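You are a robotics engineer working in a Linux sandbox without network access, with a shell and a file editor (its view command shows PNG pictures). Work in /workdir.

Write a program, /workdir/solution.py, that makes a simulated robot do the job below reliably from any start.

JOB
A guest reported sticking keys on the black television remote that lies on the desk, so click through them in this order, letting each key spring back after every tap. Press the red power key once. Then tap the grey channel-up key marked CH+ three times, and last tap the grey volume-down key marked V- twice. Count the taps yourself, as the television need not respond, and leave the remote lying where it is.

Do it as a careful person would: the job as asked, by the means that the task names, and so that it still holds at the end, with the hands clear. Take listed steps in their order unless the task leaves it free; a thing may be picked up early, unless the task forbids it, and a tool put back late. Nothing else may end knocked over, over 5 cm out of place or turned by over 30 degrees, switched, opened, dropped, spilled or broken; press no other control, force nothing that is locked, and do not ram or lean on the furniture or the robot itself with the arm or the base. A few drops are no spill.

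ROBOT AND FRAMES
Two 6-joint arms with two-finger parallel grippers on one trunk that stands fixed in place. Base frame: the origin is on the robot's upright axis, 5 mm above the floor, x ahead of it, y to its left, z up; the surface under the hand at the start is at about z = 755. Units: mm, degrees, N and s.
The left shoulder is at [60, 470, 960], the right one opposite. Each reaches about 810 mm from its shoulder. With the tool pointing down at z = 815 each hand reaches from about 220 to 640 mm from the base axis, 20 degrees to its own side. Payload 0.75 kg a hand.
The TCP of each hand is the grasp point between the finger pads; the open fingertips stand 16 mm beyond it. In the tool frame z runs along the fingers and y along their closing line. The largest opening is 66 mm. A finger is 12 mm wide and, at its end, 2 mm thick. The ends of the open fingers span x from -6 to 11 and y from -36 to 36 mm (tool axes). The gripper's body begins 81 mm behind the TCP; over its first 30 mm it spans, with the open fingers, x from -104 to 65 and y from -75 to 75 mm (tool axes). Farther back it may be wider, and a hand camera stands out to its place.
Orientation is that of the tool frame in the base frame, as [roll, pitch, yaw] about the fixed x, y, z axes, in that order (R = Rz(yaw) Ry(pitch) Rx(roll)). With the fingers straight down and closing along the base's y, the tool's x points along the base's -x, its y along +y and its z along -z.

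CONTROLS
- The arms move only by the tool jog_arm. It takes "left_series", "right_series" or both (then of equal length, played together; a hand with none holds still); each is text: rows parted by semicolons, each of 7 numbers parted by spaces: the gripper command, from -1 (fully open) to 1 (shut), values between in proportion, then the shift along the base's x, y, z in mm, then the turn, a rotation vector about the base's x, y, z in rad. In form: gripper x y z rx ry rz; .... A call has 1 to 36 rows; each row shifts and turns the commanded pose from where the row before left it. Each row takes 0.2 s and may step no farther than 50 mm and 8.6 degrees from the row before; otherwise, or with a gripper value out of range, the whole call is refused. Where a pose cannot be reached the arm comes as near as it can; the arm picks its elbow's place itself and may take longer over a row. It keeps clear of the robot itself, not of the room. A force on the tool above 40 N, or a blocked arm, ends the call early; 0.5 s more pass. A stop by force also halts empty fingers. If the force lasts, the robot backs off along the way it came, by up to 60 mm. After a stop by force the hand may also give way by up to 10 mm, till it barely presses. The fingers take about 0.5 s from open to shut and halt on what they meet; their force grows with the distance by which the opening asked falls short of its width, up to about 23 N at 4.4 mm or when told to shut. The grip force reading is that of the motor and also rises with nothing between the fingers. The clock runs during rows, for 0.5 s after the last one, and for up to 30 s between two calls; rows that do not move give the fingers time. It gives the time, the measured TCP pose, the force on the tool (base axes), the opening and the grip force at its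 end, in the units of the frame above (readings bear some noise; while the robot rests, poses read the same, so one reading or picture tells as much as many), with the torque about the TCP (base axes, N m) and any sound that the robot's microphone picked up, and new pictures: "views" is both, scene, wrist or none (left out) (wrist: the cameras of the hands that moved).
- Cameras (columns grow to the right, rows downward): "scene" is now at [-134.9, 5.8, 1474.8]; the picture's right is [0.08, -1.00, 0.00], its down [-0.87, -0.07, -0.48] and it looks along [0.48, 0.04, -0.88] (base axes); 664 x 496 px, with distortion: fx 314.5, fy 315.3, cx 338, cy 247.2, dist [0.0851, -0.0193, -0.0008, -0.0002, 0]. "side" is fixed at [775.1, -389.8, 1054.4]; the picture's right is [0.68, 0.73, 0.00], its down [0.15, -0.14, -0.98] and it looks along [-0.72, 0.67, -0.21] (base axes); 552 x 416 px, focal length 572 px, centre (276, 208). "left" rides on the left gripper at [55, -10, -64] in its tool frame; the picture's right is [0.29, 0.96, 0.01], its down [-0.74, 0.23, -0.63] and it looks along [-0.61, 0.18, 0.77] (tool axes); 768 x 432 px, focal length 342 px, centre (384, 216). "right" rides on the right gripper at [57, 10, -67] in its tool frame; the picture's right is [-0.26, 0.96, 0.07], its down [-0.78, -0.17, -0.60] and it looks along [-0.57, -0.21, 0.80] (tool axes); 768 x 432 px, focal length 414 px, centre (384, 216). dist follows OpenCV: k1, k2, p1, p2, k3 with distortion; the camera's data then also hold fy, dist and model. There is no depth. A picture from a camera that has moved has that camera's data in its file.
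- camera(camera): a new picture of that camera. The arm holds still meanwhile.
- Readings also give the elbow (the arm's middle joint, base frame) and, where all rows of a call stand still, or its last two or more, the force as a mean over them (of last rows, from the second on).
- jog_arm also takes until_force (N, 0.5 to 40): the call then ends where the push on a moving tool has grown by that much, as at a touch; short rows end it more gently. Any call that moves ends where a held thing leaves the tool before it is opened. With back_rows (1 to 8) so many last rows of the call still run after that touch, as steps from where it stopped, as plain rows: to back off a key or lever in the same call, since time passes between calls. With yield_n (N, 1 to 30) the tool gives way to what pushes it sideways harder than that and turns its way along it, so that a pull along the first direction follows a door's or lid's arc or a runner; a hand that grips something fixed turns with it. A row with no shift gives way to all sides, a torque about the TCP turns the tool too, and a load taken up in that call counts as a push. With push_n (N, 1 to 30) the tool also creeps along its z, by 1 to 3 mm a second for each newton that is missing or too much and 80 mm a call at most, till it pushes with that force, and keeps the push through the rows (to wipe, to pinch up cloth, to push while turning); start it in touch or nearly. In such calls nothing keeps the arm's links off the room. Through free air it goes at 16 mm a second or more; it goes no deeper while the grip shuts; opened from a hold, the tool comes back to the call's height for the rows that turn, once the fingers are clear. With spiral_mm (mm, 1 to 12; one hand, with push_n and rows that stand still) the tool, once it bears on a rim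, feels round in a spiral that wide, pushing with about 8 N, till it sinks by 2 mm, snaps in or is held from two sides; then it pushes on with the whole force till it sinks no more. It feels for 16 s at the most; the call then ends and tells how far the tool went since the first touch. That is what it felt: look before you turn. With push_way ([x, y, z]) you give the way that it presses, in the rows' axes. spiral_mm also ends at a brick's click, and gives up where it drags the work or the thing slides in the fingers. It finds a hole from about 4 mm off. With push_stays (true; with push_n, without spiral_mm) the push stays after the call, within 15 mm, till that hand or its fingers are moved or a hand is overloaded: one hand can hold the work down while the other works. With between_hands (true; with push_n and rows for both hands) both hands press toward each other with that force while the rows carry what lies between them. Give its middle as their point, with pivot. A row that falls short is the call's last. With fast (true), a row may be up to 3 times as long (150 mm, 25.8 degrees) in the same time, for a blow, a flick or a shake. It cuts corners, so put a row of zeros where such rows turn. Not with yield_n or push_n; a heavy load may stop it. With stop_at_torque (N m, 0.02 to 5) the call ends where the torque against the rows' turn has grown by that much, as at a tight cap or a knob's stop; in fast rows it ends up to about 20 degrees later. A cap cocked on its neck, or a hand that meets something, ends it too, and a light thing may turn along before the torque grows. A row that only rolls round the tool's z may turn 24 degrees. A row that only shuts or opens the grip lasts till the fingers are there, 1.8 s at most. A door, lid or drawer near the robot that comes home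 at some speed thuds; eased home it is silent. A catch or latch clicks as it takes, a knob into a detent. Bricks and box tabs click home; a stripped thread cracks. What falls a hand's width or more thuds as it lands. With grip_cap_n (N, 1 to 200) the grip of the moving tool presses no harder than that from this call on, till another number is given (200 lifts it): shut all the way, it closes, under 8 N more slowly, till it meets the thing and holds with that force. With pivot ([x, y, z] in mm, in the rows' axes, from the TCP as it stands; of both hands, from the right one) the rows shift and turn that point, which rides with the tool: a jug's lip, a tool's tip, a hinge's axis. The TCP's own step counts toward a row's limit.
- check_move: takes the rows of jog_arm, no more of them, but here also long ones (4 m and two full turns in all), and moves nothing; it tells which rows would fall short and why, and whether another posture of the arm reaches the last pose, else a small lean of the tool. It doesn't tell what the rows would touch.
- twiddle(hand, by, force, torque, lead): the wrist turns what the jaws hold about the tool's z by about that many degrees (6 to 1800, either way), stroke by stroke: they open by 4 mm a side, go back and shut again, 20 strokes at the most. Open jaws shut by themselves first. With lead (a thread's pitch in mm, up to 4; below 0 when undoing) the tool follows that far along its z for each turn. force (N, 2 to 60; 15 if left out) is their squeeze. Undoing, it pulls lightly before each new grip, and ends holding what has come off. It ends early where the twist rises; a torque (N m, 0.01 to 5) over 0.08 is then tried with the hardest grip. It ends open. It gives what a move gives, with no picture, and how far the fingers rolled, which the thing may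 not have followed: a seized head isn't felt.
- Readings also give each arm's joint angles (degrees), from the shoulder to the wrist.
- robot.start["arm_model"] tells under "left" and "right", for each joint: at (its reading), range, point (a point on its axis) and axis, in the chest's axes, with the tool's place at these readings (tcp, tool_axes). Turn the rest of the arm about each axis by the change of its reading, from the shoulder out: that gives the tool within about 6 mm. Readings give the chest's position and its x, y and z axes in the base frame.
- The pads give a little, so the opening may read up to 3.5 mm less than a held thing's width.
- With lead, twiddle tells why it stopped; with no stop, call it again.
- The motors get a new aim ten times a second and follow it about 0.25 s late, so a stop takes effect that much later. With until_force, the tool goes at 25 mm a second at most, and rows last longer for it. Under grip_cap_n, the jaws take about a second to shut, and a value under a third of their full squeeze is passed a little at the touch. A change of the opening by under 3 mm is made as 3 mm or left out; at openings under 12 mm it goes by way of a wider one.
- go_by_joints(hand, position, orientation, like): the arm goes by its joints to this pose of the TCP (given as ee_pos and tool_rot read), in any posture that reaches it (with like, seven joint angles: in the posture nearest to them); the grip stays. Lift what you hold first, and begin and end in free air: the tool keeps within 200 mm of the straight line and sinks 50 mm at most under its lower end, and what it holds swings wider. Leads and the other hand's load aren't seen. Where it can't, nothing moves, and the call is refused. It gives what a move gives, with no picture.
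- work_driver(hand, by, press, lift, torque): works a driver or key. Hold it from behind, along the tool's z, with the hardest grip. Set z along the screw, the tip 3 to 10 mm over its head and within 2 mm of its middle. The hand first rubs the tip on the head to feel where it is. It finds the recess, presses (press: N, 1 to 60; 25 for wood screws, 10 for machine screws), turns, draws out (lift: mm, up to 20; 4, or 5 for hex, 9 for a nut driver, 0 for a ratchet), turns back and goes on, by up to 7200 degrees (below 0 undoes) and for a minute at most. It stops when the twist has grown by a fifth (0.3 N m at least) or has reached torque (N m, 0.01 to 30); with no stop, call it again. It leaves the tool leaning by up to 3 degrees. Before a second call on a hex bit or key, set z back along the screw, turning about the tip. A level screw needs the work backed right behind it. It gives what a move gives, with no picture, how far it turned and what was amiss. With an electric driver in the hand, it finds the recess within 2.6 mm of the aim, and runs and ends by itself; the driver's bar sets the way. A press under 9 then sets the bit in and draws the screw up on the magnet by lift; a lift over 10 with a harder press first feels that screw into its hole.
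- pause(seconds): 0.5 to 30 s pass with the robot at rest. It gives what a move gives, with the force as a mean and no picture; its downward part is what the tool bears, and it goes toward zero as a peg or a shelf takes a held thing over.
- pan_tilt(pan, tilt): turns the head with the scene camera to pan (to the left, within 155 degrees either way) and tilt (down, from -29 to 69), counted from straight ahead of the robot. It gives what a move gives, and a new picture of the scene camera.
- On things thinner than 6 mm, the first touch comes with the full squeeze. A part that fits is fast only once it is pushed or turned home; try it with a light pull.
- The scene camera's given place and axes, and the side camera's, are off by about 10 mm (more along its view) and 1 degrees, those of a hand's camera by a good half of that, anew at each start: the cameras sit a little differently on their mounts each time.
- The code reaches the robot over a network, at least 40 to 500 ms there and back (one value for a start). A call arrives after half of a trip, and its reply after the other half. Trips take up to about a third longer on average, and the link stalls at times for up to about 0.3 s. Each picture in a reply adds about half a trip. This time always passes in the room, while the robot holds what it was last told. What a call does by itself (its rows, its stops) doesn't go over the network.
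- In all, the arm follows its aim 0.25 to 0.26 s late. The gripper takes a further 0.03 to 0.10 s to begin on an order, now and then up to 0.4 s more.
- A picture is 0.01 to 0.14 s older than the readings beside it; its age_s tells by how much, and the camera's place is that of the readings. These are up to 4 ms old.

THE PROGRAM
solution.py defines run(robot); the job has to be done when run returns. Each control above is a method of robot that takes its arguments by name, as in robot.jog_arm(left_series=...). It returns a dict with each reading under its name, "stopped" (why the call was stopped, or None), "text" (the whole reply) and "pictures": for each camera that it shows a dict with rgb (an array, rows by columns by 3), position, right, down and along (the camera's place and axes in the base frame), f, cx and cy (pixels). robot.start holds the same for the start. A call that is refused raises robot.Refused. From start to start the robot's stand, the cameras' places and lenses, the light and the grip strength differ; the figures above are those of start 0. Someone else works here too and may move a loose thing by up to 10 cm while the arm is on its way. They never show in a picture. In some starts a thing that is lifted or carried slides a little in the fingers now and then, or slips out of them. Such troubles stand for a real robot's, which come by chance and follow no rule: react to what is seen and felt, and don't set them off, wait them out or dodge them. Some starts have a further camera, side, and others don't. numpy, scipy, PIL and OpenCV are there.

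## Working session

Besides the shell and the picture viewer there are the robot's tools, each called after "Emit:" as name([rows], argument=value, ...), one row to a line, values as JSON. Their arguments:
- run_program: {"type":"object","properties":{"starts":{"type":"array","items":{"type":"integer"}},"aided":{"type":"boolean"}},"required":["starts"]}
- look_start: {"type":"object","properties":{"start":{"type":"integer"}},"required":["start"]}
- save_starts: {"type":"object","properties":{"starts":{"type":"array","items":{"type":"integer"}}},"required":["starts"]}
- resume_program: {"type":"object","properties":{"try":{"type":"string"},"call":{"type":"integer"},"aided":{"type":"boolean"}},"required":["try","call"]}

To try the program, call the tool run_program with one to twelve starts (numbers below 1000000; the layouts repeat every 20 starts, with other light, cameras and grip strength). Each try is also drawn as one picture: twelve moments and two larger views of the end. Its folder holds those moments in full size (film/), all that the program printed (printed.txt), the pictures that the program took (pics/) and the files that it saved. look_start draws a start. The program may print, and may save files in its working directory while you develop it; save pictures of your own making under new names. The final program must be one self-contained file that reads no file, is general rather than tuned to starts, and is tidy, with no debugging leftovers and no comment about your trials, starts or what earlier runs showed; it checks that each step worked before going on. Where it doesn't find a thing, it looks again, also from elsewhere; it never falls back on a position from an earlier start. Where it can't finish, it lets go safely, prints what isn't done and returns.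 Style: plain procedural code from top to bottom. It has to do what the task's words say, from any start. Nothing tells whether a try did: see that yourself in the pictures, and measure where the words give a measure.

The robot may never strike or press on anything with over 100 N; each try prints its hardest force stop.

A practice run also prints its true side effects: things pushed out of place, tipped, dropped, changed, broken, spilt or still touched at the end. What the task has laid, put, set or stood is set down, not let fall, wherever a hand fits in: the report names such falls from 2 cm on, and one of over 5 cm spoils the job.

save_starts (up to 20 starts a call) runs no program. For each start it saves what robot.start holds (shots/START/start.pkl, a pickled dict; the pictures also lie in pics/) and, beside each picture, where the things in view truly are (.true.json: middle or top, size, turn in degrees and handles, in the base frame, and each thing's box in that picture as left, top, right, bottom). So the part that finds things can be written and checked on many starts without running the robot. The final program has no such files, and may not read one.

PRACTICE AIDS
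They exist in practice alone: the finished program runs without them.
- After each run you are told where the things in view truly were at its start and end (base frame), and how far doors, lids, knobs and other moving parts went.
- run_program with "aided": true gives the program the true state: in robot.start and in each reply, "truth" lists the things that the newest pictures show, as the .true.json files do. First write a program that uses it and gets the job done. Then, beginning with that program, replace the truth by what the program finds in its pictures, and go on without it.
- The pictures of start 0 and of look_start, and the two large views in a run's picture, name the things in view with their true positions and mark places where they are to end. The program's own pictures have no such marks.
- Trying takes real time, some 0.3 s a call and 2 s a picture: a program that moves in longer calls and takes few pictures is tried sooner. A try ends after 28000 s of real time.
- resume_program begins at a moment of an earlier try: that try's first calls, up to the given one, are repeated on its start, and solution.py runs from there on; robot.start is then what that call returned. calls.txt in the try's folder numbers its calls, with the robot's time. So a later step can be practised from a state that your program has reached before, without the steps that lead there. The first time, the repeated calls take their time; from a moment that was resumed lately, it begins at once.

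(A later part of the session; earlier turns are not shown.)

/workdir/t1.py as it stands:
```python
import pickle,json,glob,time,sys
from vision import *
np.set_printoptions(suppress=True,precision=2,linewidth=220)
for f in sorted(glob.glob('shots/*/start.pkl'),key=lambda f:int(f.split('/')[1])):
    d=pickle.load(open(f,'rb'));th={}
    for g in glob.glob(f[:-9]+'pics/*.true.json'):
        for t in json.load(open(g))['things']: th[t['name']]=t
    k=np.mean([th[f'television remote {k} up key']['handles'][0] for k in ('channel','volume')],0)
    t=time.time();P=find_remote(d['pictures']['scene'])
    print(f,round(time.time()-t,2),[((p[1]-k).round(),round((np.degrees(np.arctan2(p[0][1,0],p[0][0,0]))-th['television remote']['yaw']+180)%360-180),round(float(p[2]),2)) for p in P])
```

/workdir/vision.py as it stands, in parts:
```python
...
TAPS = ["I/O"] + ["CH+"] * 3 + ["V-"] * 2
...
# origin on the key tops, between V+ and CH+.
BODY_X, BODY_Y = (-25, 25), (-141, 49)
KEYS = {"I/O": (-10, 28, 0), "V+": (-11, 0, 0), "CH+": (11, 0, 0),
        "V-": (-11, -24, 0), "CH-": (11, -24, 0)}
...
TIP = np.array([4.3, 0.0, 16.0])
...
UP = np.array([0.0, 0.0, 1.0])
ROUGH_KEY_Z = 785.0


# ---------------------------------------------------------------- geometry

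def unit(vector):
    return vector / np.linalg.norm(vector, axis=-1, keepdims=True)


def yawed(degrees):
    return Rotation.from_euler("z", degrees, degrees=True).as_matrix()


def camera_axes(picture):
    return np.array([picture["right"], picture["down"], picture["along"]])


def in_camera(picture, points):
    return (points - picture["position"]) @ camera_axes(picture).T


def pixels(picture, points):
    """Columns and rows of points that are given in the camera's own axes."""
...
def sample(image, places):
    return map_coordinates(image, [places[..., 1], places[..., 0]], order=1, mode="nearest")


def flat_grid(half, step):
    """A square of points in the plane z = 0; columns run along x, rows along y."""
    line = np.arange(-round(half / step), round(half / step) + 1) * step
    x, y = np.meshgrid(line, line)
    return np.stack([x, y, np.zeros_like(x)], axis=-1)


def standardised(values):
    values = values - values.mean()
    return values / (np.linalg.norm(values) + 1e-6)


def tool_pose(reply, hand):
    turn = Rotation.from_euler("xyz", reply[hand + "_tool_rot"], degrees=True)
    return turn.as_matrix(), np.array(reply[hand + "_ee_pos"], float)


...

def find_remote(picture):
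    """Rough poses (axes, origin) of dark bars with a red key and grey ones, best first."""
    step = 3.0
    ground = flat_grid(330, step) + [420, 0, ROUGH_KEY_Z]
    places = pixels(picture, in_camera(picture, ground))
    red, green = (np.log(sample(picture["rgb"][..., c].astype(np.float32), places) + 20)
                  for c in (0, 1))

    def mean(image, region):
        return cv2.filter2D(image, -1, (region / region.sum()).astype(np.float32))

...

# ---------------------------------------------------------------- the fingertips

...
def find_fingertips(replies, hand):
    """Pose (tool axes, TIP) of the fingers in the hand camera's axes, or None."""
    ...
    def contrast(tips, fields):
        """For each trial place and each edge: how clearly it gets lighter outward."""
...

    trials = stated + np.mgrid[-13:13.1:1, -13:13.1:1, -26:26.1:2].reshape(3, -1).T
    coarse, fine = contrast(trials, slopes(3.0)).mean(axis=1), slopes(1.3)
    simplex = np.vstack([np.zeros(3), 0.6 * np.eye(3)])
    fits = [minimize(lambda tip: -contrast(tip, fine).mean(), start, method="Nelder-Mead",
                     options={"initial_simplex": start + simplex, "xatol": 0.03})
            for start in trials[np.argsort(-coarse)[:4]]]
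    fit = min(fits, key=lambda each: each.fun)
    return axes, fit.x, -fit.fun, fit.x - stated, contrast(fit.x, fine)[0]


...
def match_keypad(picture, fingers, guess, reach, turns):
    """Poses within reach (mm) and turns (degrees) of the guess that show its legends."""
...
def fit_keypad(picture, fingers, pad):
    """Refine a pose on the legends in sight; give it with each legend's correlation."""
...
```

View /workdir/v.png

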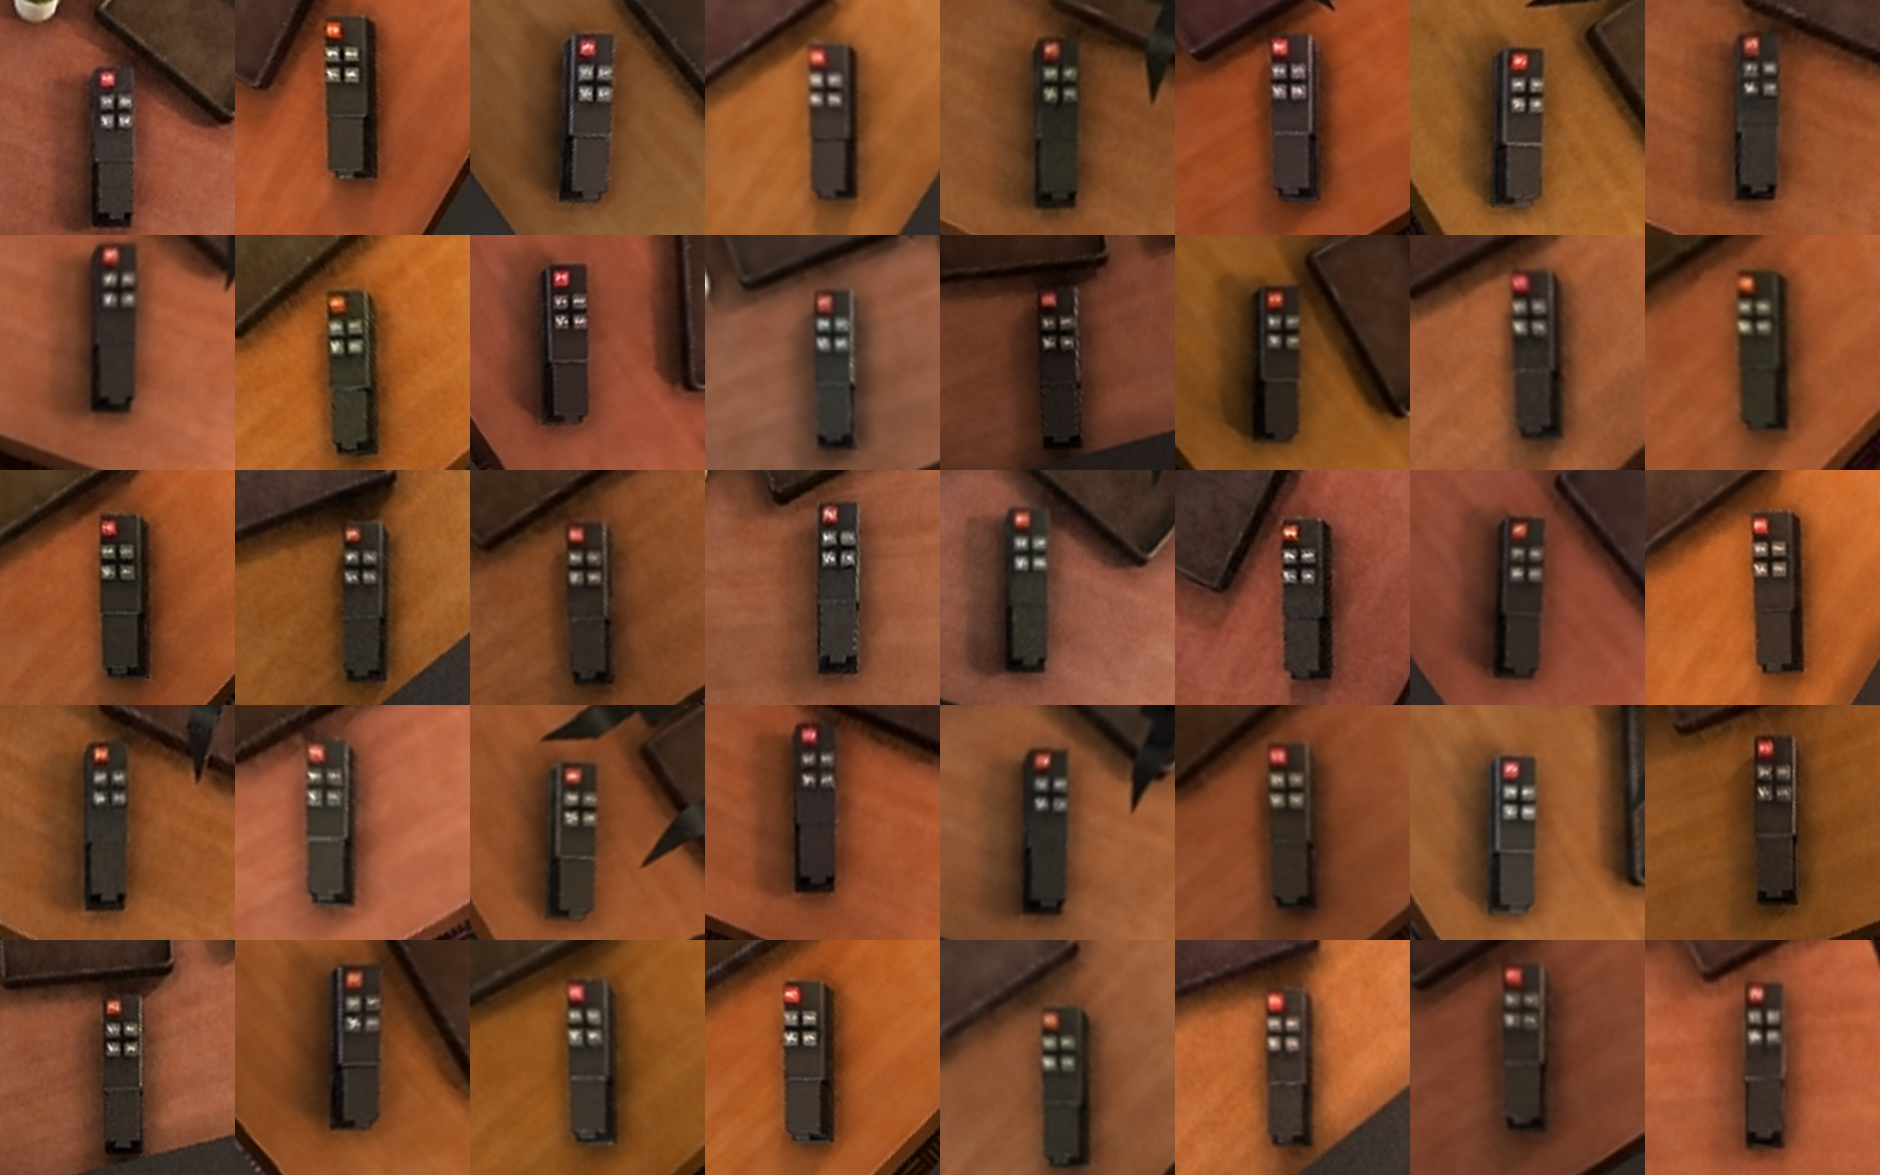

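```bash
cd /workdir; python3 - <<'E'
s=open('vision.py').read()
a=s.index('def find_remote');b=s.index('# ---------------------------------------------------------------- the fingertips')
s=s[:a]+'''def likeness(image, pattern, window):
    """Correlation, around each pixel, of the image with the part of a pattern in a window."""
    weights = np.zeros(window.shape, np.float32)
    weights[window] = standardised(cv2.GaussianBlur(1.0 * pattern, (0, 0), 1.0)[window])
    count, box = window.sum(), window.astype(np.float32)
    variance = cv2.filter2D(image ** 2, -1, box) - cv2.filter2D(image, -1, box) ** 2 / count
    return np.maximum(cv2.filter2D(image, -1, weights), 0) / np.sqrt(variance + 0.002 * count)


def find_remote(picture):
    """Rough poses (axes, origin) of dark bars with a red key and four grey ones, best first."""
    step = 3.0
    ground = flat_grid(330, step) + [420, 0, ROUGH_KEY_Z]
    places = pixels(picture, in_camera(picture, ground))
    red, green = (np.log(sample(picture["rgb"][..., c].astype(np.float32), places) + 20)
                  for c in (0, 1))

    best, heading = np.zeros_like(red), np.zeros_like(red)
    for degrees in range(0, 360, 5):
        x, y, _ = np.moveaxis(flat_grid(150, step) @ yawed(degrees), -1, 0)
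        on_key = [np.maximum(abs(x - kx), abs(y - ky)) < 7.5 for kx, ky, _ in KEYS.values()]
        keys, desk = np.any(on_key, axis=0), abs(x) > 29
        whole = (abs(x) < 48) & (y > -135) & (y < 44)
        keypad = (abs(x) < 22) & (y > -50) & (y < 44)
        score = (likeness(red, keys, keypad) * likeness(red, keys | desk, whole)
                 * likeness(red - green, on_key[0] | desk, whole))
        heading[score > best] = degrees
        best = np.maximum(best, score)

    poses = []
    while best.max() > 0.03 and len(poses) < 3:
        row, column = np.unravel_index(best.argmax(), best.shape)
        poses.append((yawed(heading[row, column]), ground[row, column], best.max()))
        best[np.linalg.norm(ground - ground[row, column], axis=-1) < 60] = 0
    return poses


'''+s[b:]
open('vision.py','w').write(s)
E
python3 t1.py
```

```text
shots/0/start.pkl 1.62 [(array([-30.,  -8.,   2.]), -3, 0.38), (array([-204.,  -71.,    2.]), 177, 0.12), (array([-126.,  -44.,    2.]), -178, 0.09)]
shots/1/start.pkl 1.6 [(array([ 24., -22.,   1.]), 3, 0.31), (array([350., -76.,   1.]), -32, 0.09), (array([ 188., -234.,    1.]), -117, 0.09)]
shots/2/start.pkl 1.6 [(array([4., 1., 6.]), -8, 0.18), (array([ 289., -113.,    6.]), 132, 0.1), (array([ 223., -269.,    6.]), -53, 0.09)]
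shots/3/start.pkl 1.6 [(array([-12.,  -4.,   5.]), 2, 0.32), (array([ 354., -253.,    5.]), 157, 0.08), (array([-120.,  140.,    5.]), -178, 0.08)]
shots/4/start.pkl 1.56 [(array([ 15.,   1., -13.]), 0, 0.47), (array([-96., -35., -13.]), -180, 0.19), (array([-183.,  -50.,  -13.]), 170, 0.11)]
shots/5/start.pkl 1.58 [(array([ 20.,   0., -11.]), 6, 0.36), (array([122., -87., -11.]), -134, 0.09), (array([278.,  45., -11.]), -139, 0.08)]
shots/6/start.pkl 1.61 [(array([  3.,  -4., -11.]), -8, 0.16), (array([ 219., -196.,  -11.]), -58, 0.1), (array([267.,  16., -11.]), 137, 0.08)]
shots/7/start.pkl 1.61 [(array([ 6., 10.,  4.]), 0, 0.48), (array([-98., -24.,   4.]), -180, 0.13), (array([ 106., -134.,    4.]), 160, 0.12)]
shots/8/start.pkl 1.61 [(array([ 46.,  16., -11.]), -4, 0.45), (array([-62., -23., -11.]), -179, 0.16), (array([-144.,  -50.,  -11.]), 176, 0.13)]
shots/9/start.pkl 1.66 [(array([ -4.,  16., -10.]), 4, 0.44), (array([170., 160., -10.]), -136, 0.13), (array([286., 175., -10.]), -151, 0.09)]
shots/10/start.pkl 1.66 [(array([ -4.,  26., -12.]), -2, 0.3), (array([344., 104., -12.]), 38, 0.16), (array([  80., -268.,  -12.]), 128, 0.13)]
shots/11/start.pkl 1.65 [(array([-22.,  -8.,   7.]), 0, 0.41), (array([ 128., -119.,    7.]), -155, 0.14), (array([  62., -287.,    7.]), -160, 0.09)]
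shots/12/start.pkl 1.57 [(array([-14.,   4.,   1.]), 4, 0.43), (array([-140.,   22.,    1.]), -171, 0.11), (array([134.,  96.,   1.]), -161, 0.08)]
shots/13/start.pkl 1.62 [(array([-22.,  -2.,   5.]), -7, 0.24), (array([  76., -272.,    5.]), 128, 0.08), (array([-140., -130.,    5.]), 178, 0.07)]
shots/14/start.pkl 1.6 [(array([ 6., -9., -4.]), 2, 0.35), (array([ 226., -120.,   -4.]), 37, 0.1), (array([250., 174.,  -4.]), -143, 0.09)]
shots/15/start.pkl 1.61 [(array([17., -2., -9.]), 5, 0.39), (array([  71., -246.,   -9.]), 165, 0.11), (array([218., -80.,  -9.]), -60, 0.07)]
shots/16/start.pkl 1.6 [(array([-4., -1.,  1.]), 2, 0.36), (array([-70.,  53.,   1.]), 177, 0.11), (array([316., 203.,   1.]), -138, 0.11)]
shots/17/start.pkl 1.62 [(array([-15.,  -0.,   1.]), 4, 0.51), (array([-165.,  104.,    1.]), -176, 0.13), (array([ 81., -76.,   1.]), 4, 0.09)]
shots/18/start.pkl 1.62 [(array([-12.,   6.,   3.]), 2, 0.41), (array([-182.,   88.,    3.]), -168, 0.08), (array([ 184., -198.,    3.]), 27, 0.06)]
shots/19/start.pkl 1.6 [(array([ 12., -18.,  -2.]), 1, 0.49), (array([ 262., -210.,   -2.]), 91, 0.14), (array([-102.,  -15.,   -2.]), -179, 0.14)]
shots/20/start.pkl 1.58 [(array([-8., 34.,  2.]), -3, 0.41), (array([-110.,   -5.,    2.]), -178, 0.12), (array([-188.,  -29.,    2.]), 177, 0.12)]
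shots/21/start.pkl 1.65 [(array([-16.,   2.,   1.]), 3, 0.32), (array([-124.,  150.,    1.]), -177, 0.08), (array([-64.,  72.,   1.]), 178, 0.08)]
shots/22/start.pkl 1.56 [(array([-11.,  -5.,   6.]), -8, 0.36), (array([-77., -74.,   6.]), 177, 0.09), (array([ 361., -362.,    6.]), -48, 0.09)]
shots/23/start.pkl 1.63 [(array([-14.,  -7.,   5.]), 2, 0.38), (array([-126.,  140.,    5.]), -178, 0.09), (array([-216., -301.,    5.]), -33, 0.09)]
shots/24/start.pkl 1.73 [(array([ 12.,  13., -13.]), 0, 0.49), (array([-93., -20., -13.]), -180, 0.15), (array([-180.,  -44.,  -13.]), 175, 0.11)]
shots/25/start.pkl 1.64 [(array([ 34.,  21., -11.]), 1, 0.41), (array([-50.,  78., -11.]), 176, 0.1), (array([-134.,  123.,  -11.]), -174, 0.08)]
shots/26/start.pkl 1.61 [(array([-12.,  -8., -11.]), -8, 0.29), (array([-75., -74., -11.]), 177, 0.1), (array([ 18.,  46., -11.]), -3, 0.09)]
shots/27/start.pkl 1.67 [(array([22., 16.,  4.]), 0, 0.5), (array([ 282., -134.,    4.]), 165, 0.18), (array([-84., -18.,   4.]), -180, 0.13)]
shots/28/start.pkl 1.62 [(array([  4.,  10., -11.]), -4, 0.39), (array([-102.,  -32.,  -11.]), -179, 0.13), (array([-182.,  -56.,  -11.]), 176, 0.13)]
shots/29/start.pkl 1.66 [(array([ 14.,   1., -10.]), 4, 0.4), (array([272., 205., -10.]), -146, 0.08), (array([ 152., -203.,  -10.]), -141, 0.08)]
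shots/30/start.pkl 1.73 [(array([-10.,  -0., -12.]), -7, 0.28), (array([  86., -172.,  -12.]), 88, 0.08), (array([  50., -304.,  -12.]), 38, 0.08)]
shots/31/start.pkl 1.66 [(array([  5., -16.,   7.]), 0, 0.4), (array([284., 160.,   7.]), -165, 0.09), (array([-184.,   26.,    7.]), -175, 0.09)]
shots/32/start.pkl 1.73 [(array([-16.,  -2.,   1.]), -1, 0.5), (array([-136.,   10.,    1.]), -166, 0.09), (array([ 200., -252.,    1.]), 19, 0.09)]
shots/33/start.pkl 1.77 [(array([14.,  8.,  5.]), -7, 0.3), (array([260., 134.,   5.]), 133, 0.09), (array([ 262., -194.,    5.]), 133, 0.09)]
shots/34/start.pkl 1.51 [(array([ 6.,  0., -4.]), 2, 0.35), (array([ 240., -303.,   -4.]), 132, 0.09), (array([ 246., -102.,   -4.]), -143, 0.07)]
shots/35/start.pkl 1.52 [(array([26., 16., -9.]), 5, 0.3), (array([206., 184.,  -9.]), -125, 0.1), (array([251.,   4.,  -9.]), 125, 0.09)]
shots/36/start.pkl 1.5 [(array([-26.,  17.,   1.]), 2, 0.43), (array([ 124., -328.,    1.]), -153, 0.11), (array([194.,  47.,   1.]), 127, 0.09)]
shots/37/start.pkl 1.49 [(array([ 0., 12.,  1.]), 4, 0.45), (array([-147.,  114.,    1.]), -176, 0.11), (array([225.,  48.,   1.]), 109, 0.08)]
shots/38/start.pkl 1.51 [(array([22., -6.,  3.]), 2, 0.35), (array([264.,  66.,   3.]), -148, 0.1), (array([156.,  76.,   3.]), -148, 0.09)]
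shots/39/start.pkl 1.55 [(array([ 4., -3., -2.]), 1, 0.54), (array([-188.,    0.,   -2.]), -179, 0.14), (array([ 232., -306.,   -2.]), -4, 0.08)]
```

```bash
cd /workdir; python3 - <<'E'
s=open('vision.py').read()
s=s.replace('''    best, heading = np.zeros_like(red), np.zeros_like(red)
''','''    sight = picture["position"] - ground.mean(axis=(0, 1))

    best, heading = np.zeros_like(red), np.zeros_like(red)
''').replace('''                  for c in (0, 1))

    sight''','''                  for c in (0, 1))
    sight''')
s=s.replace('''        keys, desk = np.any(on_key, axis=0), abs(x) > 29
        whole = (abs(x) < 48) & (y > -135) & (y < 44)
''','''        # The side wall that faces the camera widens the dark bar.
        slant = (sight @ yawed(degrees))[0] / sight[2]
        outside = abs(x - 16 * slant) - 25 - 11 * abs(slant)
        keys, desk = np.any(on_key, axis=0), outside > 0
        whole = (outside < 20) & (y > -130) & (y < 40)
''')
open('vision.py','w').write(s)
E
python3 t1.py | cut -c1-130
cat > motion.py <<'E'


def see_keypad(arm, guess, tracked):
    """The keypad's pose in the arm's newest picture, or None.

    A tracked guess is tried first where it is; then the search is widened.
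    """
    picture = arm["reply"]["pictures"][arm["hand"]]
    searches = [(20, [0], 2)] * tracked + [(130, range(0, 360, 10), 3)]
    for reach, turns, needed in searches:
        for match in match_keypad(picture, arm["fingers"], guess, reach, turns):
            pad, scores = fit_keypad(picture, arm["fingers"], match)
            read = sum(score > 0.88 for score in scores.values())
            print('      see', reach, pad[1].round(1), pad[0][:, 2].round(3), {k: round(float(v), 2) for k, v in scores.items()})  # DEV
            if read >= max(needed, len(scores) - 1) and pad[0][2, 2] > np.cos(np.radians(18)):
                return pad
    return None


# ---------------------------------------------------------------- moving

def new_arm(start, hand):
    """What is kept about an arm; aim is the commanded TCP, which the soft joints trail."""
    shoulder = (np.array(start["chest position"])
                + np.array(start["arm_model"][hand]["point"][1]) @ np.array(start["chest axes"]))
    return {"hand": hand, "side": np.sign(shoulder[1]), "shoulder": shoulder, "grip": -1,
            "aim": tool_pose(start, hand)[1], "reply": start, "fingers": None}


def jog(robot, arm, rows, look=False):
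    """Play rows of shift and turn; tell whether they all ran in full."""
    series = "; ".join(" ".join(f"{v:.5f}" for v in (arm["grip"], *row)) for row in rows)
    reply = robot.jog_arm(**{arm["hand"] + "_series": series}, views="wrist" if look else "none")
    complete = not reply["stopped"] and "out of reach" not in reply["text"]
    arm["reply"] = reply
    if complete:
        arm["aim"] = arm["aim"] + np.sum(rows, axis=0)[:3]
    else:
        arm["aim"] = tool_pose(reply, arm["hand"])[1]
    return complete


def straight(shift, turn=(0, 0, 0), least=1):
    """Rows for a shift and a turn at a moderate pace."""
    count = int(np.ceil(max(np.linalg.norm(shift) / 22, np.linalg.norm(turn) / 0.1, least)))
    return [np.r_[shift, turn] / count] * count


def swing_turn(arm):
    """The turn about the shoulder joint that raises the tool by 1 mm."""
    out = (arm["aim"] - arm["shoulder"]) * [1, 1, 0]
    return np.cross(out, UP) / (out @ out)


def swing(arm, rises):
    """Rows that raise the tool by these amounts with the shoulder joint alone.

    The other joints then rest, so their friction doesn't drag the fingertips
    sideways when a stroke turns back.
    """
    rows, lever = [], arm["aim"] - arm["shoulder"]
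    for rise in rises:
        turn = swing_turn(arm) * rise
        shift = Rotation.from_rotvec(turn).apply(lever) - lever
        rows.append(np.r_[shift, turn])
        lever = lever + shift
    return rows


def in_steps(distance, longest):
    count = int(np.ceil(abs(distance) / longest))
    return [distance / count for _ in range(count)]


def working_axes(arm, place):
    """Tool axes for work at a place: leaning away from the shoulder, the camera sideways."""
    out = (place - arm["shoulder"]) * [1, 1, 0]
    lean = np.arcsin(np.clip((np.linalg.norm(out) - 525) / 216, 0.42, 0.68))
    z = np.sin(lean) * unit(out) - np.cos(lean) * UP
    x = arm["side"] * np.cross(unit(out), UP)
    return np.column_stack([x, np.cross(z, x), z])


def move_tip(robot, arm, place, axes, look=False):
    """Bring the fingertips to a place in free air."""
    turn = Rotation.from_matrix(axes @ tool_pose(arm["reply"], arm["hand"])[0].T).as_rotvec()
    return jog(robot, arm, straight(place - axes @ TIP - arm["aim"], turn, least=3), look)


def park(robot, arm):
    """Raise a hand and take it to its own side, out of the head camera's way."""
    if arm["aim"][2] < PARK[2] - 60:
        jog(robot, arm, straight(UP * (PARK[2] - 40 - arm["aim"][2])))
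    shift = PARK * [1, arm["side"], 1] - arm["aim"]
    if np.linalg.norm(shift) > 20:
        jog(robot, arm, straight(shift))


# ---------------------------------------------------------------- the steps of the job

def calibrate_fingers(robot, arm, remote):
    """Shut the fingers over bare desk beside the remote, to see where their tips are."""
    middle = remote[1] + remote[0] @ BODY_MIDDLE
    axes, replies = working_axes(arm, remote[1]), []
    for offset in ([-100, 150, 65], [-50, 110, 65], [-110, 220, 75]):
        place = middle + np.array(offset) * [1, arm["side"], 1]
        place[0] = max(place[0], NEAREST_X)
        for grip in (-1, 0, 1):
            arm["grip"] = grip
            move_tip(robot, arm, place, axes, look=True)
            replies.append(arm["reply"])
        arm["fingers"] = find_fingertips(replies, arm["hand"])
        if arm["fingers"] is not None:
            return True
    return False


def survey_keypad(robot, arm, remote):
    """Look at the keypad from well above, from several places if need be."""
    axes = working_axes(arm, remote[1])
    for offset in ([10, 0, 90], [50, 0, 130], [-30, 60, 130], [-30, -60, 130]):
        move_tip(robot, arm, remote[1] + offset, axes, look=True)
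        pad = see_keypad(arm, remote, tracked=False)
        if pad is not None:
            return pad
    return None


def aim_error(arm, pad, name):
    """The level shift that makes a swing land on the key, and the tips' height over it."""
    picture = arm["reply"]["pictures"][arm["hand"]]
    axes, tip = arm["fingers"]
    lower_edge = tip + axes @ [0, arm["side"] * 1.0, 0]
    to_key = pad[1] + pad[0] @ KEYS[name] - picture["position"] - lower_edge @ camera_axes(picture)
    # The keypad lies level, which shows how far the hand sags from its readings.
    to_key = Rotation.from_rotvec(np.cross(pad[0][:, 2], UP)).apply(to_key)
    path = np.cross(swing_turn(arm), arm["aim"] - arm["shoulder"])
    return to_key - path * to_key[2], -to_key[2]


def lag(arm):
    """How far the tool stands above its command."""
    return arm["reply"][arm["hand"] + "_ee_pos"][2] - arm["aim"][2]


def hover(robot, arm, pad, name):
    """Steer the tips to just over a key; give the keypad's pose and their height, or None.

    Every correction ends with a descent, which takes up the shoulder's slack.
    """
    for step in range(14):
        pad = see_keypad(arm, pad, tracked=True)
        if pad is None:
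            return None
        miss, height = aim_error(arm, pad, name)
        off = np.linalg.norm(miss)
        print('   hover', name, step, miss.round(1), round(height, 1), 'lag', round(lag(arm), 1))  # DEV
        if step > 0 and off < (1.5 if step < 6 else 2.5) and 6 < height < HOVER + 6:
            return pad, height
        # A sideways move can let the shoulder sag, so it is made with room below.
        commanded = height - lag(arm)
        goal = HOVER + min(off, 14) - (lag(arm) if step > 0 else 0)
        top = max(commanded, min(HOVER + 1.5 * off, 60), goal + min(3 + 1.5 * off, 30))
        if not jog(robot, arm, swing(arm, in_steps(top - commanded, 20)) + straight(miss)
                   + swing(arm, in_steps(goal - top, 10)), look=True):
            return None
    return None


def clicks(reply):
    return str(reply.get("heard") or "").count("click")


def tap(robot, arm, depth):
    """One stroke down by depth and well up again; give the number of clicks heard."""
    rows = swing(arm, in_steps(-depth, 7) + [0, 0] + in_steps(LIFT, 20))
    if not jog(robot, arm, rows, look=True):
        heard = clicks(arm["reply"])
        jog(robot, arm, swing(arm, in_steps(LIFT, 20)), look=True)
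        return heard + clicks(arm["reply"])
    return clicks(arm["reply"])


def tap_keys(robot, arm, pad, todo):
    """Work through todo, taking off each tap that clicked, while the keypad stays in sight."""
    overtravel = OVERTRAVEL
    while todo:
        hovering = hover(robot, arm, pad, todo[0])
        if hovering is None:
            return True
        pad, height = hovering
        heard = tap(robot, arm, height + overtravel)
        if heard:
            print("Tapped", todo.pop(0))
        elif overtravel < 40:
            overtravel += 6
        else:
            return False
    return True


def run(robot):
    arms = [new_arm(robot.start, hand) for hand in ("left", "right")]
    todo = list(TAPS)
    for pan, tilt in HEAD_VIEWS:
        for arm in arms:
            park(robot, arm)
        remotes = find_remote(robot.pan_tilt(pan=pan, tilt=tilt)["pictures"]["scene"])
        if not remotes:
            continue
        remote = remotes[0]
        arm = min(arms, key=lambda each: np.linalg.norm(remote[1] - each["shoulder"]))
        if arm["fingers"] is None and not calibrate_fingers(robot, arm, remote):
            continue
        pad = survey_keypad(robot, arm, remote)
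        if pad is None:
            continue
        if not tap_keys(robot, arm, pad, todo) or not todo:
            break
    for arm in arms:
        park(robot, arm)
    print("Not done: " + ", ".join(todo) if todo else "All six taps clicked.")
E
python3 - <<'E'
s=open('vision.py').read()+open('motion.py').read()
s=s.replace('''        poses.append((yawed(heading[row, column]), ground[row, column], best.max()))
''','''        poses.append((yawed(heading[row, column]), ground[row, column]))
        print('   remote', ground[row, column], heading[row, column], best.max())  # DEV
''')
s=s.replace('''    return axes, fit.x, -fit.fun, fit.x - stated, contrast(fit.x, fine)[0]
''','''    print('   fingers', hand, round(-fit.fun, 2), (fit.x - stated).round(1), contrast(fit.x, fine)[0].round(2).tolist())  # DEV
    return (axes, fit.x) if np.mean(contrast(fit.x, fine) > 0.3) > 0.75 else None
''')
s=s.replace('''BODY_X, BODY_Y = (-25, 25), (-141, 49)
''','''BODY_MIDDLE = (0, -46, 0)
''')
s=s.replace('''ROUGH_KEY_Z = 785.0
''','''ROUGH_KEY_Z = 785.0
PARK = np.array([330.0, 290.0, 1020.0])
NEAREST_X = 240.0
HEAD_VIEWS = [(0, 55), (0, 48), (18, 58), (-18, 58), (0, 65), (0, 55)]
HOVER = 14.0
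OVERTRAVEL = 10.0
LIFT = 70.0
''')
open('core.py','w').write(s)
E
cat > wrap.py <<'E'


_run = run
def run(robot):
    import pickle
    log = []
    class W:
        start = robot.start
        Refused = robot.Refused
        def __getattr__(self, n):
            def f(**k):
                r = getattr(robot, n)(**k)
                log.append((n, k, r))
                H = 'left' if 'left_series' in k else 'right'
                print('         #', len(log), r['t'], H, r[H+'_ee_pos'], r[H+'_ft_force'], r['stopped'], [l for l in r['text'].split('\n') if not l.startswith(('left_', 'right_', 't:', 'chest', 'head p')) and 'joints allow' not in l])
                return r
            return f
    try:
        _run(W())
    finally:
        pickle.dump(log, open('log.pkl', 'wb'))
    print('\n'.join(['.' * 70] * 0))
    print('SUMMARY heard', [(i + 1, r['heard']) for i, (n, k, r) in enumerate(log) if r.get('heard')])
E
cat core.py wrap.py > solution.py
```

```text
shots/0/start.pkl 1.6 [(array([-30.,  -8.,   2.]), -3, 0.43), (array([-204.,  -74.,    2.]), 177, 0.12), (array([-126.,  -44.,    
shots/1/start.pkl 1.56 [(array([ 26., -18.,   1.]), 3, 0.54), (array([ 188., -232.,    1.]), -117, 0.09), (array([ 288., -222.,   
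shots/2/start.pkl 1.49 [(array([4., 1., 6.]), -3, 0.38), (array([ 289., -113.,    6.]), 132, 0.13), (array([-71., -80.,   6.]), 17
shots/3/start.pkl 1.51 [(array([-8., -1.,  5.]), 2, 0.47), (array([348., 203.,   5.]), -33, 0.09), (array([ 240., -226.,    5.]), 
shots/4/start.pkl 1.54 [(array([ 15.,  -2., -13.]), 0, 0.53), (array([-93., -35., -13.]), 175, 0.19), (array([-183.,  -62.,  -13.]
shots/5/start.pkl 1.53 [(array([ 20.,   0., -11.]), 1, 0.53), (array([124., -87., -11.]), -134, 0.11), (array([-70.,  57., -11.]),
shots/6/start.pkl 1.46 [(array([  3.,  -4., -11.]), -3, 0.37), (array([-60., -80., -11.]), 177, 0.11), (array([ 192., -214.,  -11.
shots/7/start.pkl 1.47 [(array([6., 6., 4.]), 0, 0.58), (array([-98., -24.,   4.]), 175, 0.14), (array([ 106., -134.,    4.]), 155
shots/8/start.pkl 1.53 [(array([ 46.,  16., -11.]), -4, 0.52), (array([-60., -23., -11.]), 176, 0.18), (array([-144.,  -56.,  -11.
shots/9/start.pkl 1.48 [(array([ -2.,  16., -10.]), -1, 0.56), (array([170., 160., -10.]), -136, 0.13), (array([ 224., -182.,  -10
shots/10/start.pkl 1.51 [(array([ -0.,  26., -12.]), 3, 0.47), (array([  80., -268.,  -12.]), 128, 0.15), (array([344., 104., -12.
shots/11/start.pkl 1.64 [(array([-22.,  -8.,   7.]), 0, 0.47), (array([ 137., -119.,    7.]), -155, 0.13), (array([  65., -290.,  
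shots/12/start.pkl 1.66 [(array([-14.,   4.,   1.]), -1, 0.44), (array([-140.,   24.,    1.]), -171, 0.11), (array([134.,  96.,   
shots/13/start.pkl 1.75 [(array([-20.,  -2.,   5.]), -2, 0.4), (array([  76., -272.,    5.]), 128, 0.08), (array([-80., -68.,   5.
shots/14/start.pkl 1.71 [(array([10., -6., -4.]), 2, 0.5), (array([250., 174.,  -4.]), 37, 0.12), (array([ 226., -120.,   -4.]), 3
shots/15/start.pkl 1.7 [(array([17.,  0., -9.]), 0, 0.57), (array([137., -62.,  -9.]), -55, 0.08), (array([ 65., -36.,  -9.]), 10,
shots/16/start.pkl 1.64 [(array([-4.,  2.,  1.]), 2, 0.53), (array([316., 203.,   1.]), -138, 0.12), (array([-70.,  56.,   1.]), -
shots/17/start.pkl 1.58 [(array([-15.,  -0.,   1.]), -1, 0.58), (array([-165.,  104.,    1.]), -171, 0.14), (array([ 81., -72.,   
shots/18/start.pkl 1.55 [(array([-8., 10.,  3.]), 2, 0.51), (array([-182.,   90.,    3.]), -168, 0.09), (array([ 184., -198.,    3
shots/19/start.pkl 1.46 [(array([ 12., -18.,  -2.]), 1, 0.51), (array([-102.,  -15.,   -2.]), -179, 0.14), (array([-186.,  -18.,  
shots/20/start.pkl 1.51 [(array([-8., 31.,  2.]), -3, 0.49), (array([-110.,   -5.,    2.]), 177, 0.15), (array([-188.,  -35.,    2
shots/21/start.pkl 1.48 [(array([-12.,   2.,   1.]), 3, 0.53), (array([-60.,  72.,   1.]), -177, 0.07), (array([-130.,  144.,    1
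shots/22/start.pkl 1.47 [(array([-11.,  -5.,   6.]), -3, 0.54), (array([-77., -77.,   6.]), 172, 0.11), (array([ 361., -362.,    6
shots/23/start.pkl 1.49 [(array([-12.,  -4.,   5.]), 2, 0.57), (array([ 198., -214.,    5.]), 52, 0.09), (array([ 214., -130.,    
shots/24/start.pkl 1.47 [(array([ 12.,  13., -13.]), 0, 0.57), (array([-93., -20., -13.]), 175, 0.16), (array([-180.,  -47.,  -13.
shots/25/start.pkl 1.47 [(array([ 34.,  24., -11.]), 1, 0.55), (array([-50.,  81., -11.]), -179, 0.13), (array([ 86.,  -9., -11.])
shots/26/start.pkl 1.46 [(array([ -9., -10., -11.]), -3, 0.51), (array([-75., -82., -11.]), 177, 0.12), (array([-126., -148.,  -11
shots/27/start.pkl 1.48 [(array([22., 16.,  4.]), 0, 0.59), (array([ 282., -132.,    4.]), 160, 0.15), (array([-80., -18.,   4.]),
shots/28/start.pkl 1.5 [(array([  4.,   7., -11.]), -4, 0.47), (array([-102.,  -32.,  -11.]), 176, 0.16), (array([-182.,  -62.,  -
shots/29/start.pkl 1.51 [(array([ 14.,   4., -10.]), -1, 0.5), (array([ 152., -203.,  -10.]), -141, 0.09), (array([272., 202., -10
shots/30/start.pkl 1.62 [(array([ -6.,  -0., -12.]), -2, 0.49), (array([ 108., -168.,  -12.]), 83, 0.1), (array([-72., -76., -12.]
shots/31/start.pkl 1.58 [(array([  5., -16.,   7.]), 0, 0.43), (array([182., 146.,   7.]), -160, 0.1), (array([-184.,   26.,    7.
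shots/32/start.pkl 1.54 [(array([-16.,  -2.,   1.]), -1, 0.52), (array([-140.,   18.,    1.]), -171, 0.09), (array([ 188., -180., 
shots/33/start.pkl 1.53 [(array([16.,  8.,  5.]), -2, 0.53), (array([ 266., -194.,    5.]), 133, 0.12), (array([260., 134.,   5.])
shots/34/start.pkl 1.45 [(array([ 6.,  0., -4.]), 2, 0.53), (array([ 246., -102.,   -4.]), -143, 0.08), (array([ 148., -246.,   -4
shots/35/start.pkl 1.46 [(array([26., 16., -9.]), 0, 0.53), (array([206., 184.,  -9.]), -125, 0.1), (array([ 272., -320.,   -9.]),
shots/36/start.pkl 1.49 [(array([-26.,  17.,   1.]), 2, 0.54), (array([ 128., -325.,    1.]), -153, 0.09), (array([-166.,  137.,  
shots/37/start.pkl 1.5 [(array([ 0., 12.,  1.]), -1, 0.51), (array([-147.,  114.,    1.]), -171, 0.11), (array([  87., -184.,    1
shots/38/start.pkl 1.5 [(array([22., -6.,  3.]), -3, 0.42), (array([240.,  76.,   3.]), -148, 0.11), (array([156.,  78.,   3.]), -
shots/39/start.pkl 1.56 [(array([ 4., -3., -2.]), 1, 0.59), (array([-188.,    0.,   -2.]), -179, 0.15), (array([-104.,    0.,   -2
```

Emit:
run_program(starts=[0,14])

```text
start 0: the program ran to its end; ended at 72 s after 37 calls; force stops 0; side effects: none; picture: runs/006_start0/film.png
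truly, at the start (base frame, mm): television remote power key middle [445.0, 52.0, 780.0], slid to -0.0 (shut 0.0, open 2.0); television remote channel up key middle [427.0, 22.0, 780.0], slid to -0.0 (shut 0.0, open 2.0); television remote volume down key middle [396.0, 33.0, 780.0], slid to -0.0 (shut 0.0, open 2.0); remote battery cover middle [322.0, -10.0, 774.0], turned to -0.0 degrees (shut 0.0, open 115.0); television remote channel down key middle [405.0, 13.0, 780.0], slid to -0.0 (shut 0.0, open 2.0); television remote middle [380.0, 14.0, 766.0], turned -67.0 degrees; television remote volume up key middle [418.0, 42.0, 780.0], slid to -0.0 (shut 0.0, open 2.0); teal battery middle [528.0, -227.0, 766.0], turned -86.0 degrees; amenity tray middle [565.0, -23.0, 766.0], turned -108.0 degrees; teal battery middle [552.0, -227.0, 766.0], turned -86.0 degrees; paper coffee cup middle [527.0, 176.0, 800.0], turned -51.0 degrees; teal battery middle [578.0, -226.0, 766.0], turned -91.0 degrees; fresh battery dish middle [560.0, -258.0, 767.0], turned -89.0 degrees; teal nine-volt battery middle [561.0, -290.0, 767.0], turned -179.0 degrees; teaspoon middle [517.0, 315.0, 762.0], turned -77.0 degrees; crumpled paper ball middle [704.0, -144.0, 771.0], turned -171.0 degrees
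truly, at the end (base frame, mm): television remote power key middle [446.0, 50.0, 780.0], slid to -0.0 (shut 0.0, open 2.0); television remote channel up key middle [428.0, 20.0, 780.0], slid to -0.0 (shut 0.0, open 2.0); television remote volume down key middle [397.0, 31.0, 780.0], slid to -0.0 (shut 0.0, open 2.0); paper coffee cup middle [527.0, 176.0, 800.0], turned -51.0 degrees; teaspoon middle [517.0, 315.0, 762.0], turned -77.0 degrees; teal battery middle [528.0, -227.0, 766.0], turned -86.0 degrees; teal battery middle [552.0, -227.0, 766.0], turned -86.0 degrees; teal nine-volt battery middle [561.0, -290.0, 767.0], turned -179.0 degrees; fresh battery dish middle [560.0, -258.0, 767.0], turned -89.0 degrees; battery tester middle [526.0, -418.0, 767.0], turned -121.0 degrees; battery tester test key middle [543.0, -428.0, 777.0], slid to -0.0 (shut 0.0, open 2.0); sugar sachet middle [499.0, 448.0, 757.0], turned -121.0 degrees; television remote volume up key middle [419.0, 41.0, 780.0], slid to -0.0 (shut 0.0, open 2.0); teal battery middle [578.0, -226.0, 766.0], turned -91.0 degrees; remote battery cover middle [323.0, -11.0, 774.0], turned to -0.0 degrees (shut 0.0, open 115.0); television remote channel down key middle [406.0, 11.0, 780.0], slid to -0.0 (shut 0.0, open 2.0)
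truly, parts that move: television remote power key slides from 0 (shut) to 2 (open) mm: -0 at the start, -0 to -0 on the way, -0 at the end; television remote channel up key slides from 0 (shut) to 2 (open) mm: -0 at the start, -0 to -0 on the way, -0 at the end; television remote volume down key slides from 0 (shut) to 2 (open) mm: -0 at the start, -0 to -0 on the way, -0 at the end; remote battery cover turns from 0 (shut) to 115 (open) degrees: -0 at the start, -0 to -0 on the way, -0 at the end; television remote channel down key slides from 0 (shut) to 2 (open) mm: -0 at the start, -0 to -0 on the way, -0 at the end; television remote volume up key slides from 0 (shut) to 2 (open) mm: -0 at the start, -0 to -0 on the way, -0 at the end; battery tester test key slides from 0 (shut) to 2 (open) mm: -0 at the start, -0 to -0 on the way, -0 at the end
one []
      see 20 [428.5  35.4 780.9] [-0.009 -0.013  1.   ] {'V+': 0.99, 'CH+': 0.98, 'V-': 0.99, 'CH-': 0.98}
   hover CH+ 1 [-0.  -1.2  0. ] 22.5 lag 4.5
         # 26 49.5 left [429.8, 27.5, 810.4] [-3.4, 5.7, 4.1] None []
      see 20 [428.3  35.  781.1] [-0.011 -0.011  1.   ] {'V+': 0.99, 'CH+': 0.97, 'V-': 0.99, 'CH-': 0.98}
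   hover CH+ 2 [ 0.3 -2.1  0. ] 11.9 lag 1.9
         # 27 50.7 left [430.7, 26.1, 812.7] [-9.1, 11.6, 3.3] None []
      see 20 [428.3  35.2 780.8] [-0.01  -0.012  1.   ] {'V+': 0.99, 'CH+': 0.98, 'V-': 0.99, 'CH-': 0.97}
   hover CH+ 3 [-0.1 -1.   0. ] 14.5 lag -0.0
         # 28 53.8 left [434.2, 20.6, 830.4] [8.6, -9.3, -6.0] None ['heard: click']
Tapped CH+
      see 20 [429.7  34.4 781. ] [-0.009 -0.012  1.   ] {'V+': 0.98, 'CH+': 0.98, 'V-': 0.99, 'CH-': 0.97}
   hover V- 0 [-31.2  14.5   0. ] 32.3 lag -22.1
         # 29 55.9 left [402.9, 35.9, 829.0] [-6.3, 9.6, 2.2] None []
      see 20 [428.3  34.3 780.4] [-0.011 -0.02   1.   ] {'CH+': 0.97, 'V-': 0.99, 'CH-': 0.97}
   hover V- 1 [-0.4 -3.   0. ] 31.5 lag 2.8
         # 30 57.1 left [399.3, 37.1, 814.1] [-3.0, 6.6, 3.6] None []
      see 20 [428.5  33.3 781.5] [-0.015 -0.02   1.   ] {'CH+': 0.97, 'V-': 0.98, 'CH-': 0.97}
   hover V- 2 [ 1.4 -2.4  0. ] 15.7 lag 2.3
         # 31 58.3 left [399.6, 34.5, 814.6] [-8.0, 11.3, 3.2] None []
      see 20 [428.6  33.2 781.6] [-0.015 -0.019  1.   ] {'CH+': 0.96, 'V-': 0.99, 'CH-': 0.97}
   hover V- 3 [1.3 0.1 0. ] 16.0 lag 1.7
         # 32 61.2 left [402.9, 30.8, 828.9] [0.1, -0.4, -8.0] None ['heard: click']
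Tapped V-
      see 20 [429.   33.6 782.5] [-0.014 -0.017  1.   ] {'CH+': 0.97, 'V-': 0.99, 'CH-': 0.98}
   hover V- 0 [-1.  3.  0.] 29.9 lag -22.3
         # 33 62.8 left [400.5, 33.8, 820.6] [-1.1, 0.7, 4.0] None []
      see 20 [428.8  33.4 781.5] [-0.015 -0.02   1.   ] {'CH+': 0.97, 'V-': 0.99, 'CH-': 0.97}
   hover V- 1 [ 1.  -0.2  0. ] 22.1 lag 4.2
         # 34 63.9 left [399.2, 35.5, 813.3] [-1.9, 1.0, 4.6] None []
      see 20 [428.6  33.2 781.8] [-0.015 -0.018  1.   ] {'CH+': 0.97, 'V-': 0.98, 'CH-': 0.97}
   hover V- 2 [ 1.2 -0.7  0. ] 14.7 lag 4.0
         # 35 66.7 left [401.2, 33.4, 826.8] [-1.4, 0.3, -8.5] None ['heard: click']
Tapped V-
         # 36 68.6 left [405.6, 28.0, 957.7] [0.0, -0.1, -7.6] None []
         # 37 71.8 left [331.2, 286.1, 1020.8] [10.0, -8.0, 2.2] None []
All six taps clicked.

SUMMARY heard [(13, 'click'), (16, 'click'), (24, 'click'), (28, 'click'), (32, 'click'), (35, 'click')]

start 14: the program ran to its end; ended at 61 s after 30 calls; force stops 0; side effects: none; picture: runs/006_start14/film.png
truly, at the start (base frame, mm): television remote power key middle [517.0, -21.0, 787.0], slid to -0.0 (shut 0.0, open 2.0); television remote channel up key middle [482.0, -21.0, 787.0], slid to -0.0 (shut 0.0, open 2.0); television remote volume down key middle [476.0, 11.0, 787.0], slid to -0.0 (shut 0.0, open 2.0); remote battery cover middle [401.0, 53.0, 780.0], turned to -0.0 degrees (shut 0.0, open 115.0); television remote channel down key middle [463.0, -6.0, 787.0], slid to -0.0 (shut 0.0, open 2.0); television remote middle [452.0, 16.0, 773.0], turned -127.0 degrees; television remote volume up key middle [495.0, -3.0, 787.0], slid to -0.0 (shut 0.0, open 2.0); paper coffee cup middle [606.0, 192.0, 807.0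], turned -43.0 degrees; teaspoon middle [582.0, 329.0, 768.0], turned -71.0 degrees; teal battery middle [596.0, -197.0, 772.0], turned -106.0 degrees; teal battery middle [619.0, -206.0, 772.0], turned -106.0 degrees; teal nine-volt battery middle [606.0, -268.0, 774.0], turned 161.0 degrees; fresh battery dish middle [616.0, -238.0, 774.0], turned -109.0 degrees; teal battery middle [643.0, -214.0, 772.0], turned -111.0 degrees; amenity tray middle [665.0, -23.0, 772.0], turned -99.0 degrees
truly, at the end (base frame, mm): television remote power key middle [518.0, -18.0, 787.0], slid to -0.0 (shut 0.0, open 2.0); television remote channel up key middle [483.0, -19.0, 787.0], slid to -0.0 (shut 0.0, open 2.0); television remote volume down key middle [477.0, 13.0, 787.0], slid to -0.0 (shut 0.0, open 2.0); remote battery cover middle [402.0, 54.0, 780.0], turned to -0.0 degrees (shut 0.0, open 115.0); teaspoon middle [582.0, 329.0, 768.0], turned -71.0 degrees; paper coffee cup middle [606.0, 192.0, 807.0], turned -43.0 degrees; teal nine-volt battery middle [606.0, -268.0, 774.0], turned 161.0 degrees; teal battery middle [596.0, -197.0, 772.0], turned -106.0 degrees; sugar sachet middle [560.0, 463.0, 764.0], turned -83.0 degrees; fresh battery dish middle [616.0, -238.0, 774.0], turned -109.0 degrees; teal battery middle [619.0, -206.0, 772.0], turned -106.0 degrees; television remote channel down key middle [464.0, -5.0, 787.0], slid to -0.0 (shut 0.0, open 2.0); television remote middle [453.0, 17.0, 773.0], turned -126.0 degrees; television remote volume up key middle [496.0, -1.0, 787.0], slid to -0.0 (shut 0.0, open 2.0); teal battery middle [643.0, -214.0, 772.0], turned -111.0 degrees; battery tester middle [632.0, -411.0, 774.0], turned -67.0 degrees
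truly, parts that move: television remote power key slides from 0 (shut) to 2 (open) mm: -0 at the start, -0 to -0 on the way, -0 at the end; television remote channel up key slides from 0 (shut) to 2 (open) mm: -0 at the start, -0 to -0 on the way, -0 at the end; television remote volume down key slides from 0 (shut) to 2 (open) mm: -0 at the start, -0 to -0 on the way, -0 at the end; remote battery cover turns from 0 (shut) to 115 (open) degrees: -0 at the start, -0 to -0 on the way, -0 at the end; television remote channel down key slides from 0 (shut) to 2 (open) mm: -0 at the start, -0 to -0 on the way, -0 at the end; television remote volume up key slides from 0 (shut) to 2 (open) mm: -0 at the start, -0 to -0 on the way, -0 at the end
3 right [487.8, -25.8, 835.3] [9.0, 10.0, -7.4] None ['heard: click']
Tapped CH+
      see 20 [493.  -15.4 785.2] [0.021 0.022 1.   ] {'V+': 0.99, 'CH+': 0.99, 'V-': 0.98, 'CH-': 0.98}
   hover CH+ 0 [-0.5 -0.1  0. ] 31.3 lag -25.7
         # 19 38.1 right [485.0, -28.4, 820.4] [-12.3, -12.9, 2.8] None []
      see 20 [492.  -15.5 782.9] [0.016 0.028 0.999] {'I/O': 0.98, 'V+': 0.99, 'CH+': 0.99, 'V-': 0.98, 'CH-': 0.98}
   hover CH+ 1 [0.7 2.1 0. ] 18.9 lag 1.6
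         # 20 39.4 right [485.7, -27.6, 817.3] [-16.2, -17.0, 2.6] None []
      see 20 [492.6 -14.8 784.5] [0.014 0.025 1.   ] {'I/O': 0.98, 'V+': 0.99, 'CH+': 0.99, 'V-': 0.98, 'CH-': 0.98}
   hover CH+ 2 [-0.2  1.2 -0. ] 14.0 lag 1.2
         # 21 42.1 right [487.3, -23.5, 833.7] [1.5, 1.7, -8.5] None ['heard: click']
Tapped CH+
      see 20 [493.  -14.6 786. ] [0.022 0.021 1.   ] {'V+': 0.99, 'CH+': 0.99, 'V-': 0.98, 'CH-': 0.98}
   hover V- 0 [-8.7 29.8  0. ] 29.1 lag -28.8
         # 22 44.1 right [480.4, 5.9, 835.8] [-4.1, -4.3, 4.4] None []
      see 20 [494.9 -14.7 785.6] [0.026 0.04  0.999] {'V-': 0.99, 'CH-': 0.98}
   hover V- 1 [1.4 2.4 0. ] 32.6 lag 3.1
         # 23 45.4 right [478.7, 5.1, 817.9] [-8.8, -9.7, 2.4] None []
      see 20 [494.8 -13.7 786.3] [0.021 0.032 0.999] {'V-': 0.99, 'CH-': 0.98}
   hover V- 2 [0.4 1.2 0. ] 13.7 lag 0.9
         # 24 48.0 right [481.0, 8.0, 832.5] [-0.5, -0.7, -9.6] None ['heard: click']
Tapped V-
      see 20 [495.3 -13.7 786.2] [0.027 0.039 0.999] {'V-': 0.99, 'CH-': 0.98}
   hover V- 0 [-0.3 -0.6  0. ] 28.9 lag -31.0
         # 25 49.9 right [479.8, 6.1, 823.6] [1.6, 2.2, 6.0] None []
      see 20 [494.9 -13.6 785.3] [0.029 0.035 0.999] {'V-': 0.99, 'CH-': 0.98}
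   hover V- 1 [0.8 1.6 0. ] 20.6 lag 5.0
         # 26 51.1 right [478.9, 5.0, 816.0] [-8.3, -11.2, 3.8] None []
      see 20 [495.  -13.2 786. ] [0.023 0.036 0.999] {'V-': 0.99, 'CH-': 0.98}
   hover V- 2 [0.5 1.9 0. ] 12.4 lag 2.2
         # 27 52.7 right [480.2, 8.2, 817.7] [-18.1, -20.7, 0.9] None []
      see 20 [495.4 -12.4 786.4] [0.026 0.032 0.999] {'V-': 0.98, 'CH-': 0.98}
   hover V- 3 [-0.4 -1.   0. ] 13.4 lag 0.4
         # 28 55.4 right [482.6, 10.3, 832.7] [0.3, 0.3, -7.7] None ['heard: click']
Tapped V-
         # 29 57.1 right [487.2, 14.8, 955.6] [-4.3, -5.4, -8.2] None []
         # 30 60.9 right [332.4, -287.0, 1022.0] [11.0, 8.5, 2.3] None []
All six taps clicked.

SUMMARY heard [(11, 'click'), (15, 'click'), (18, 'click'), (21, 'click'), (24, 'click'), (28, 'click')]
```

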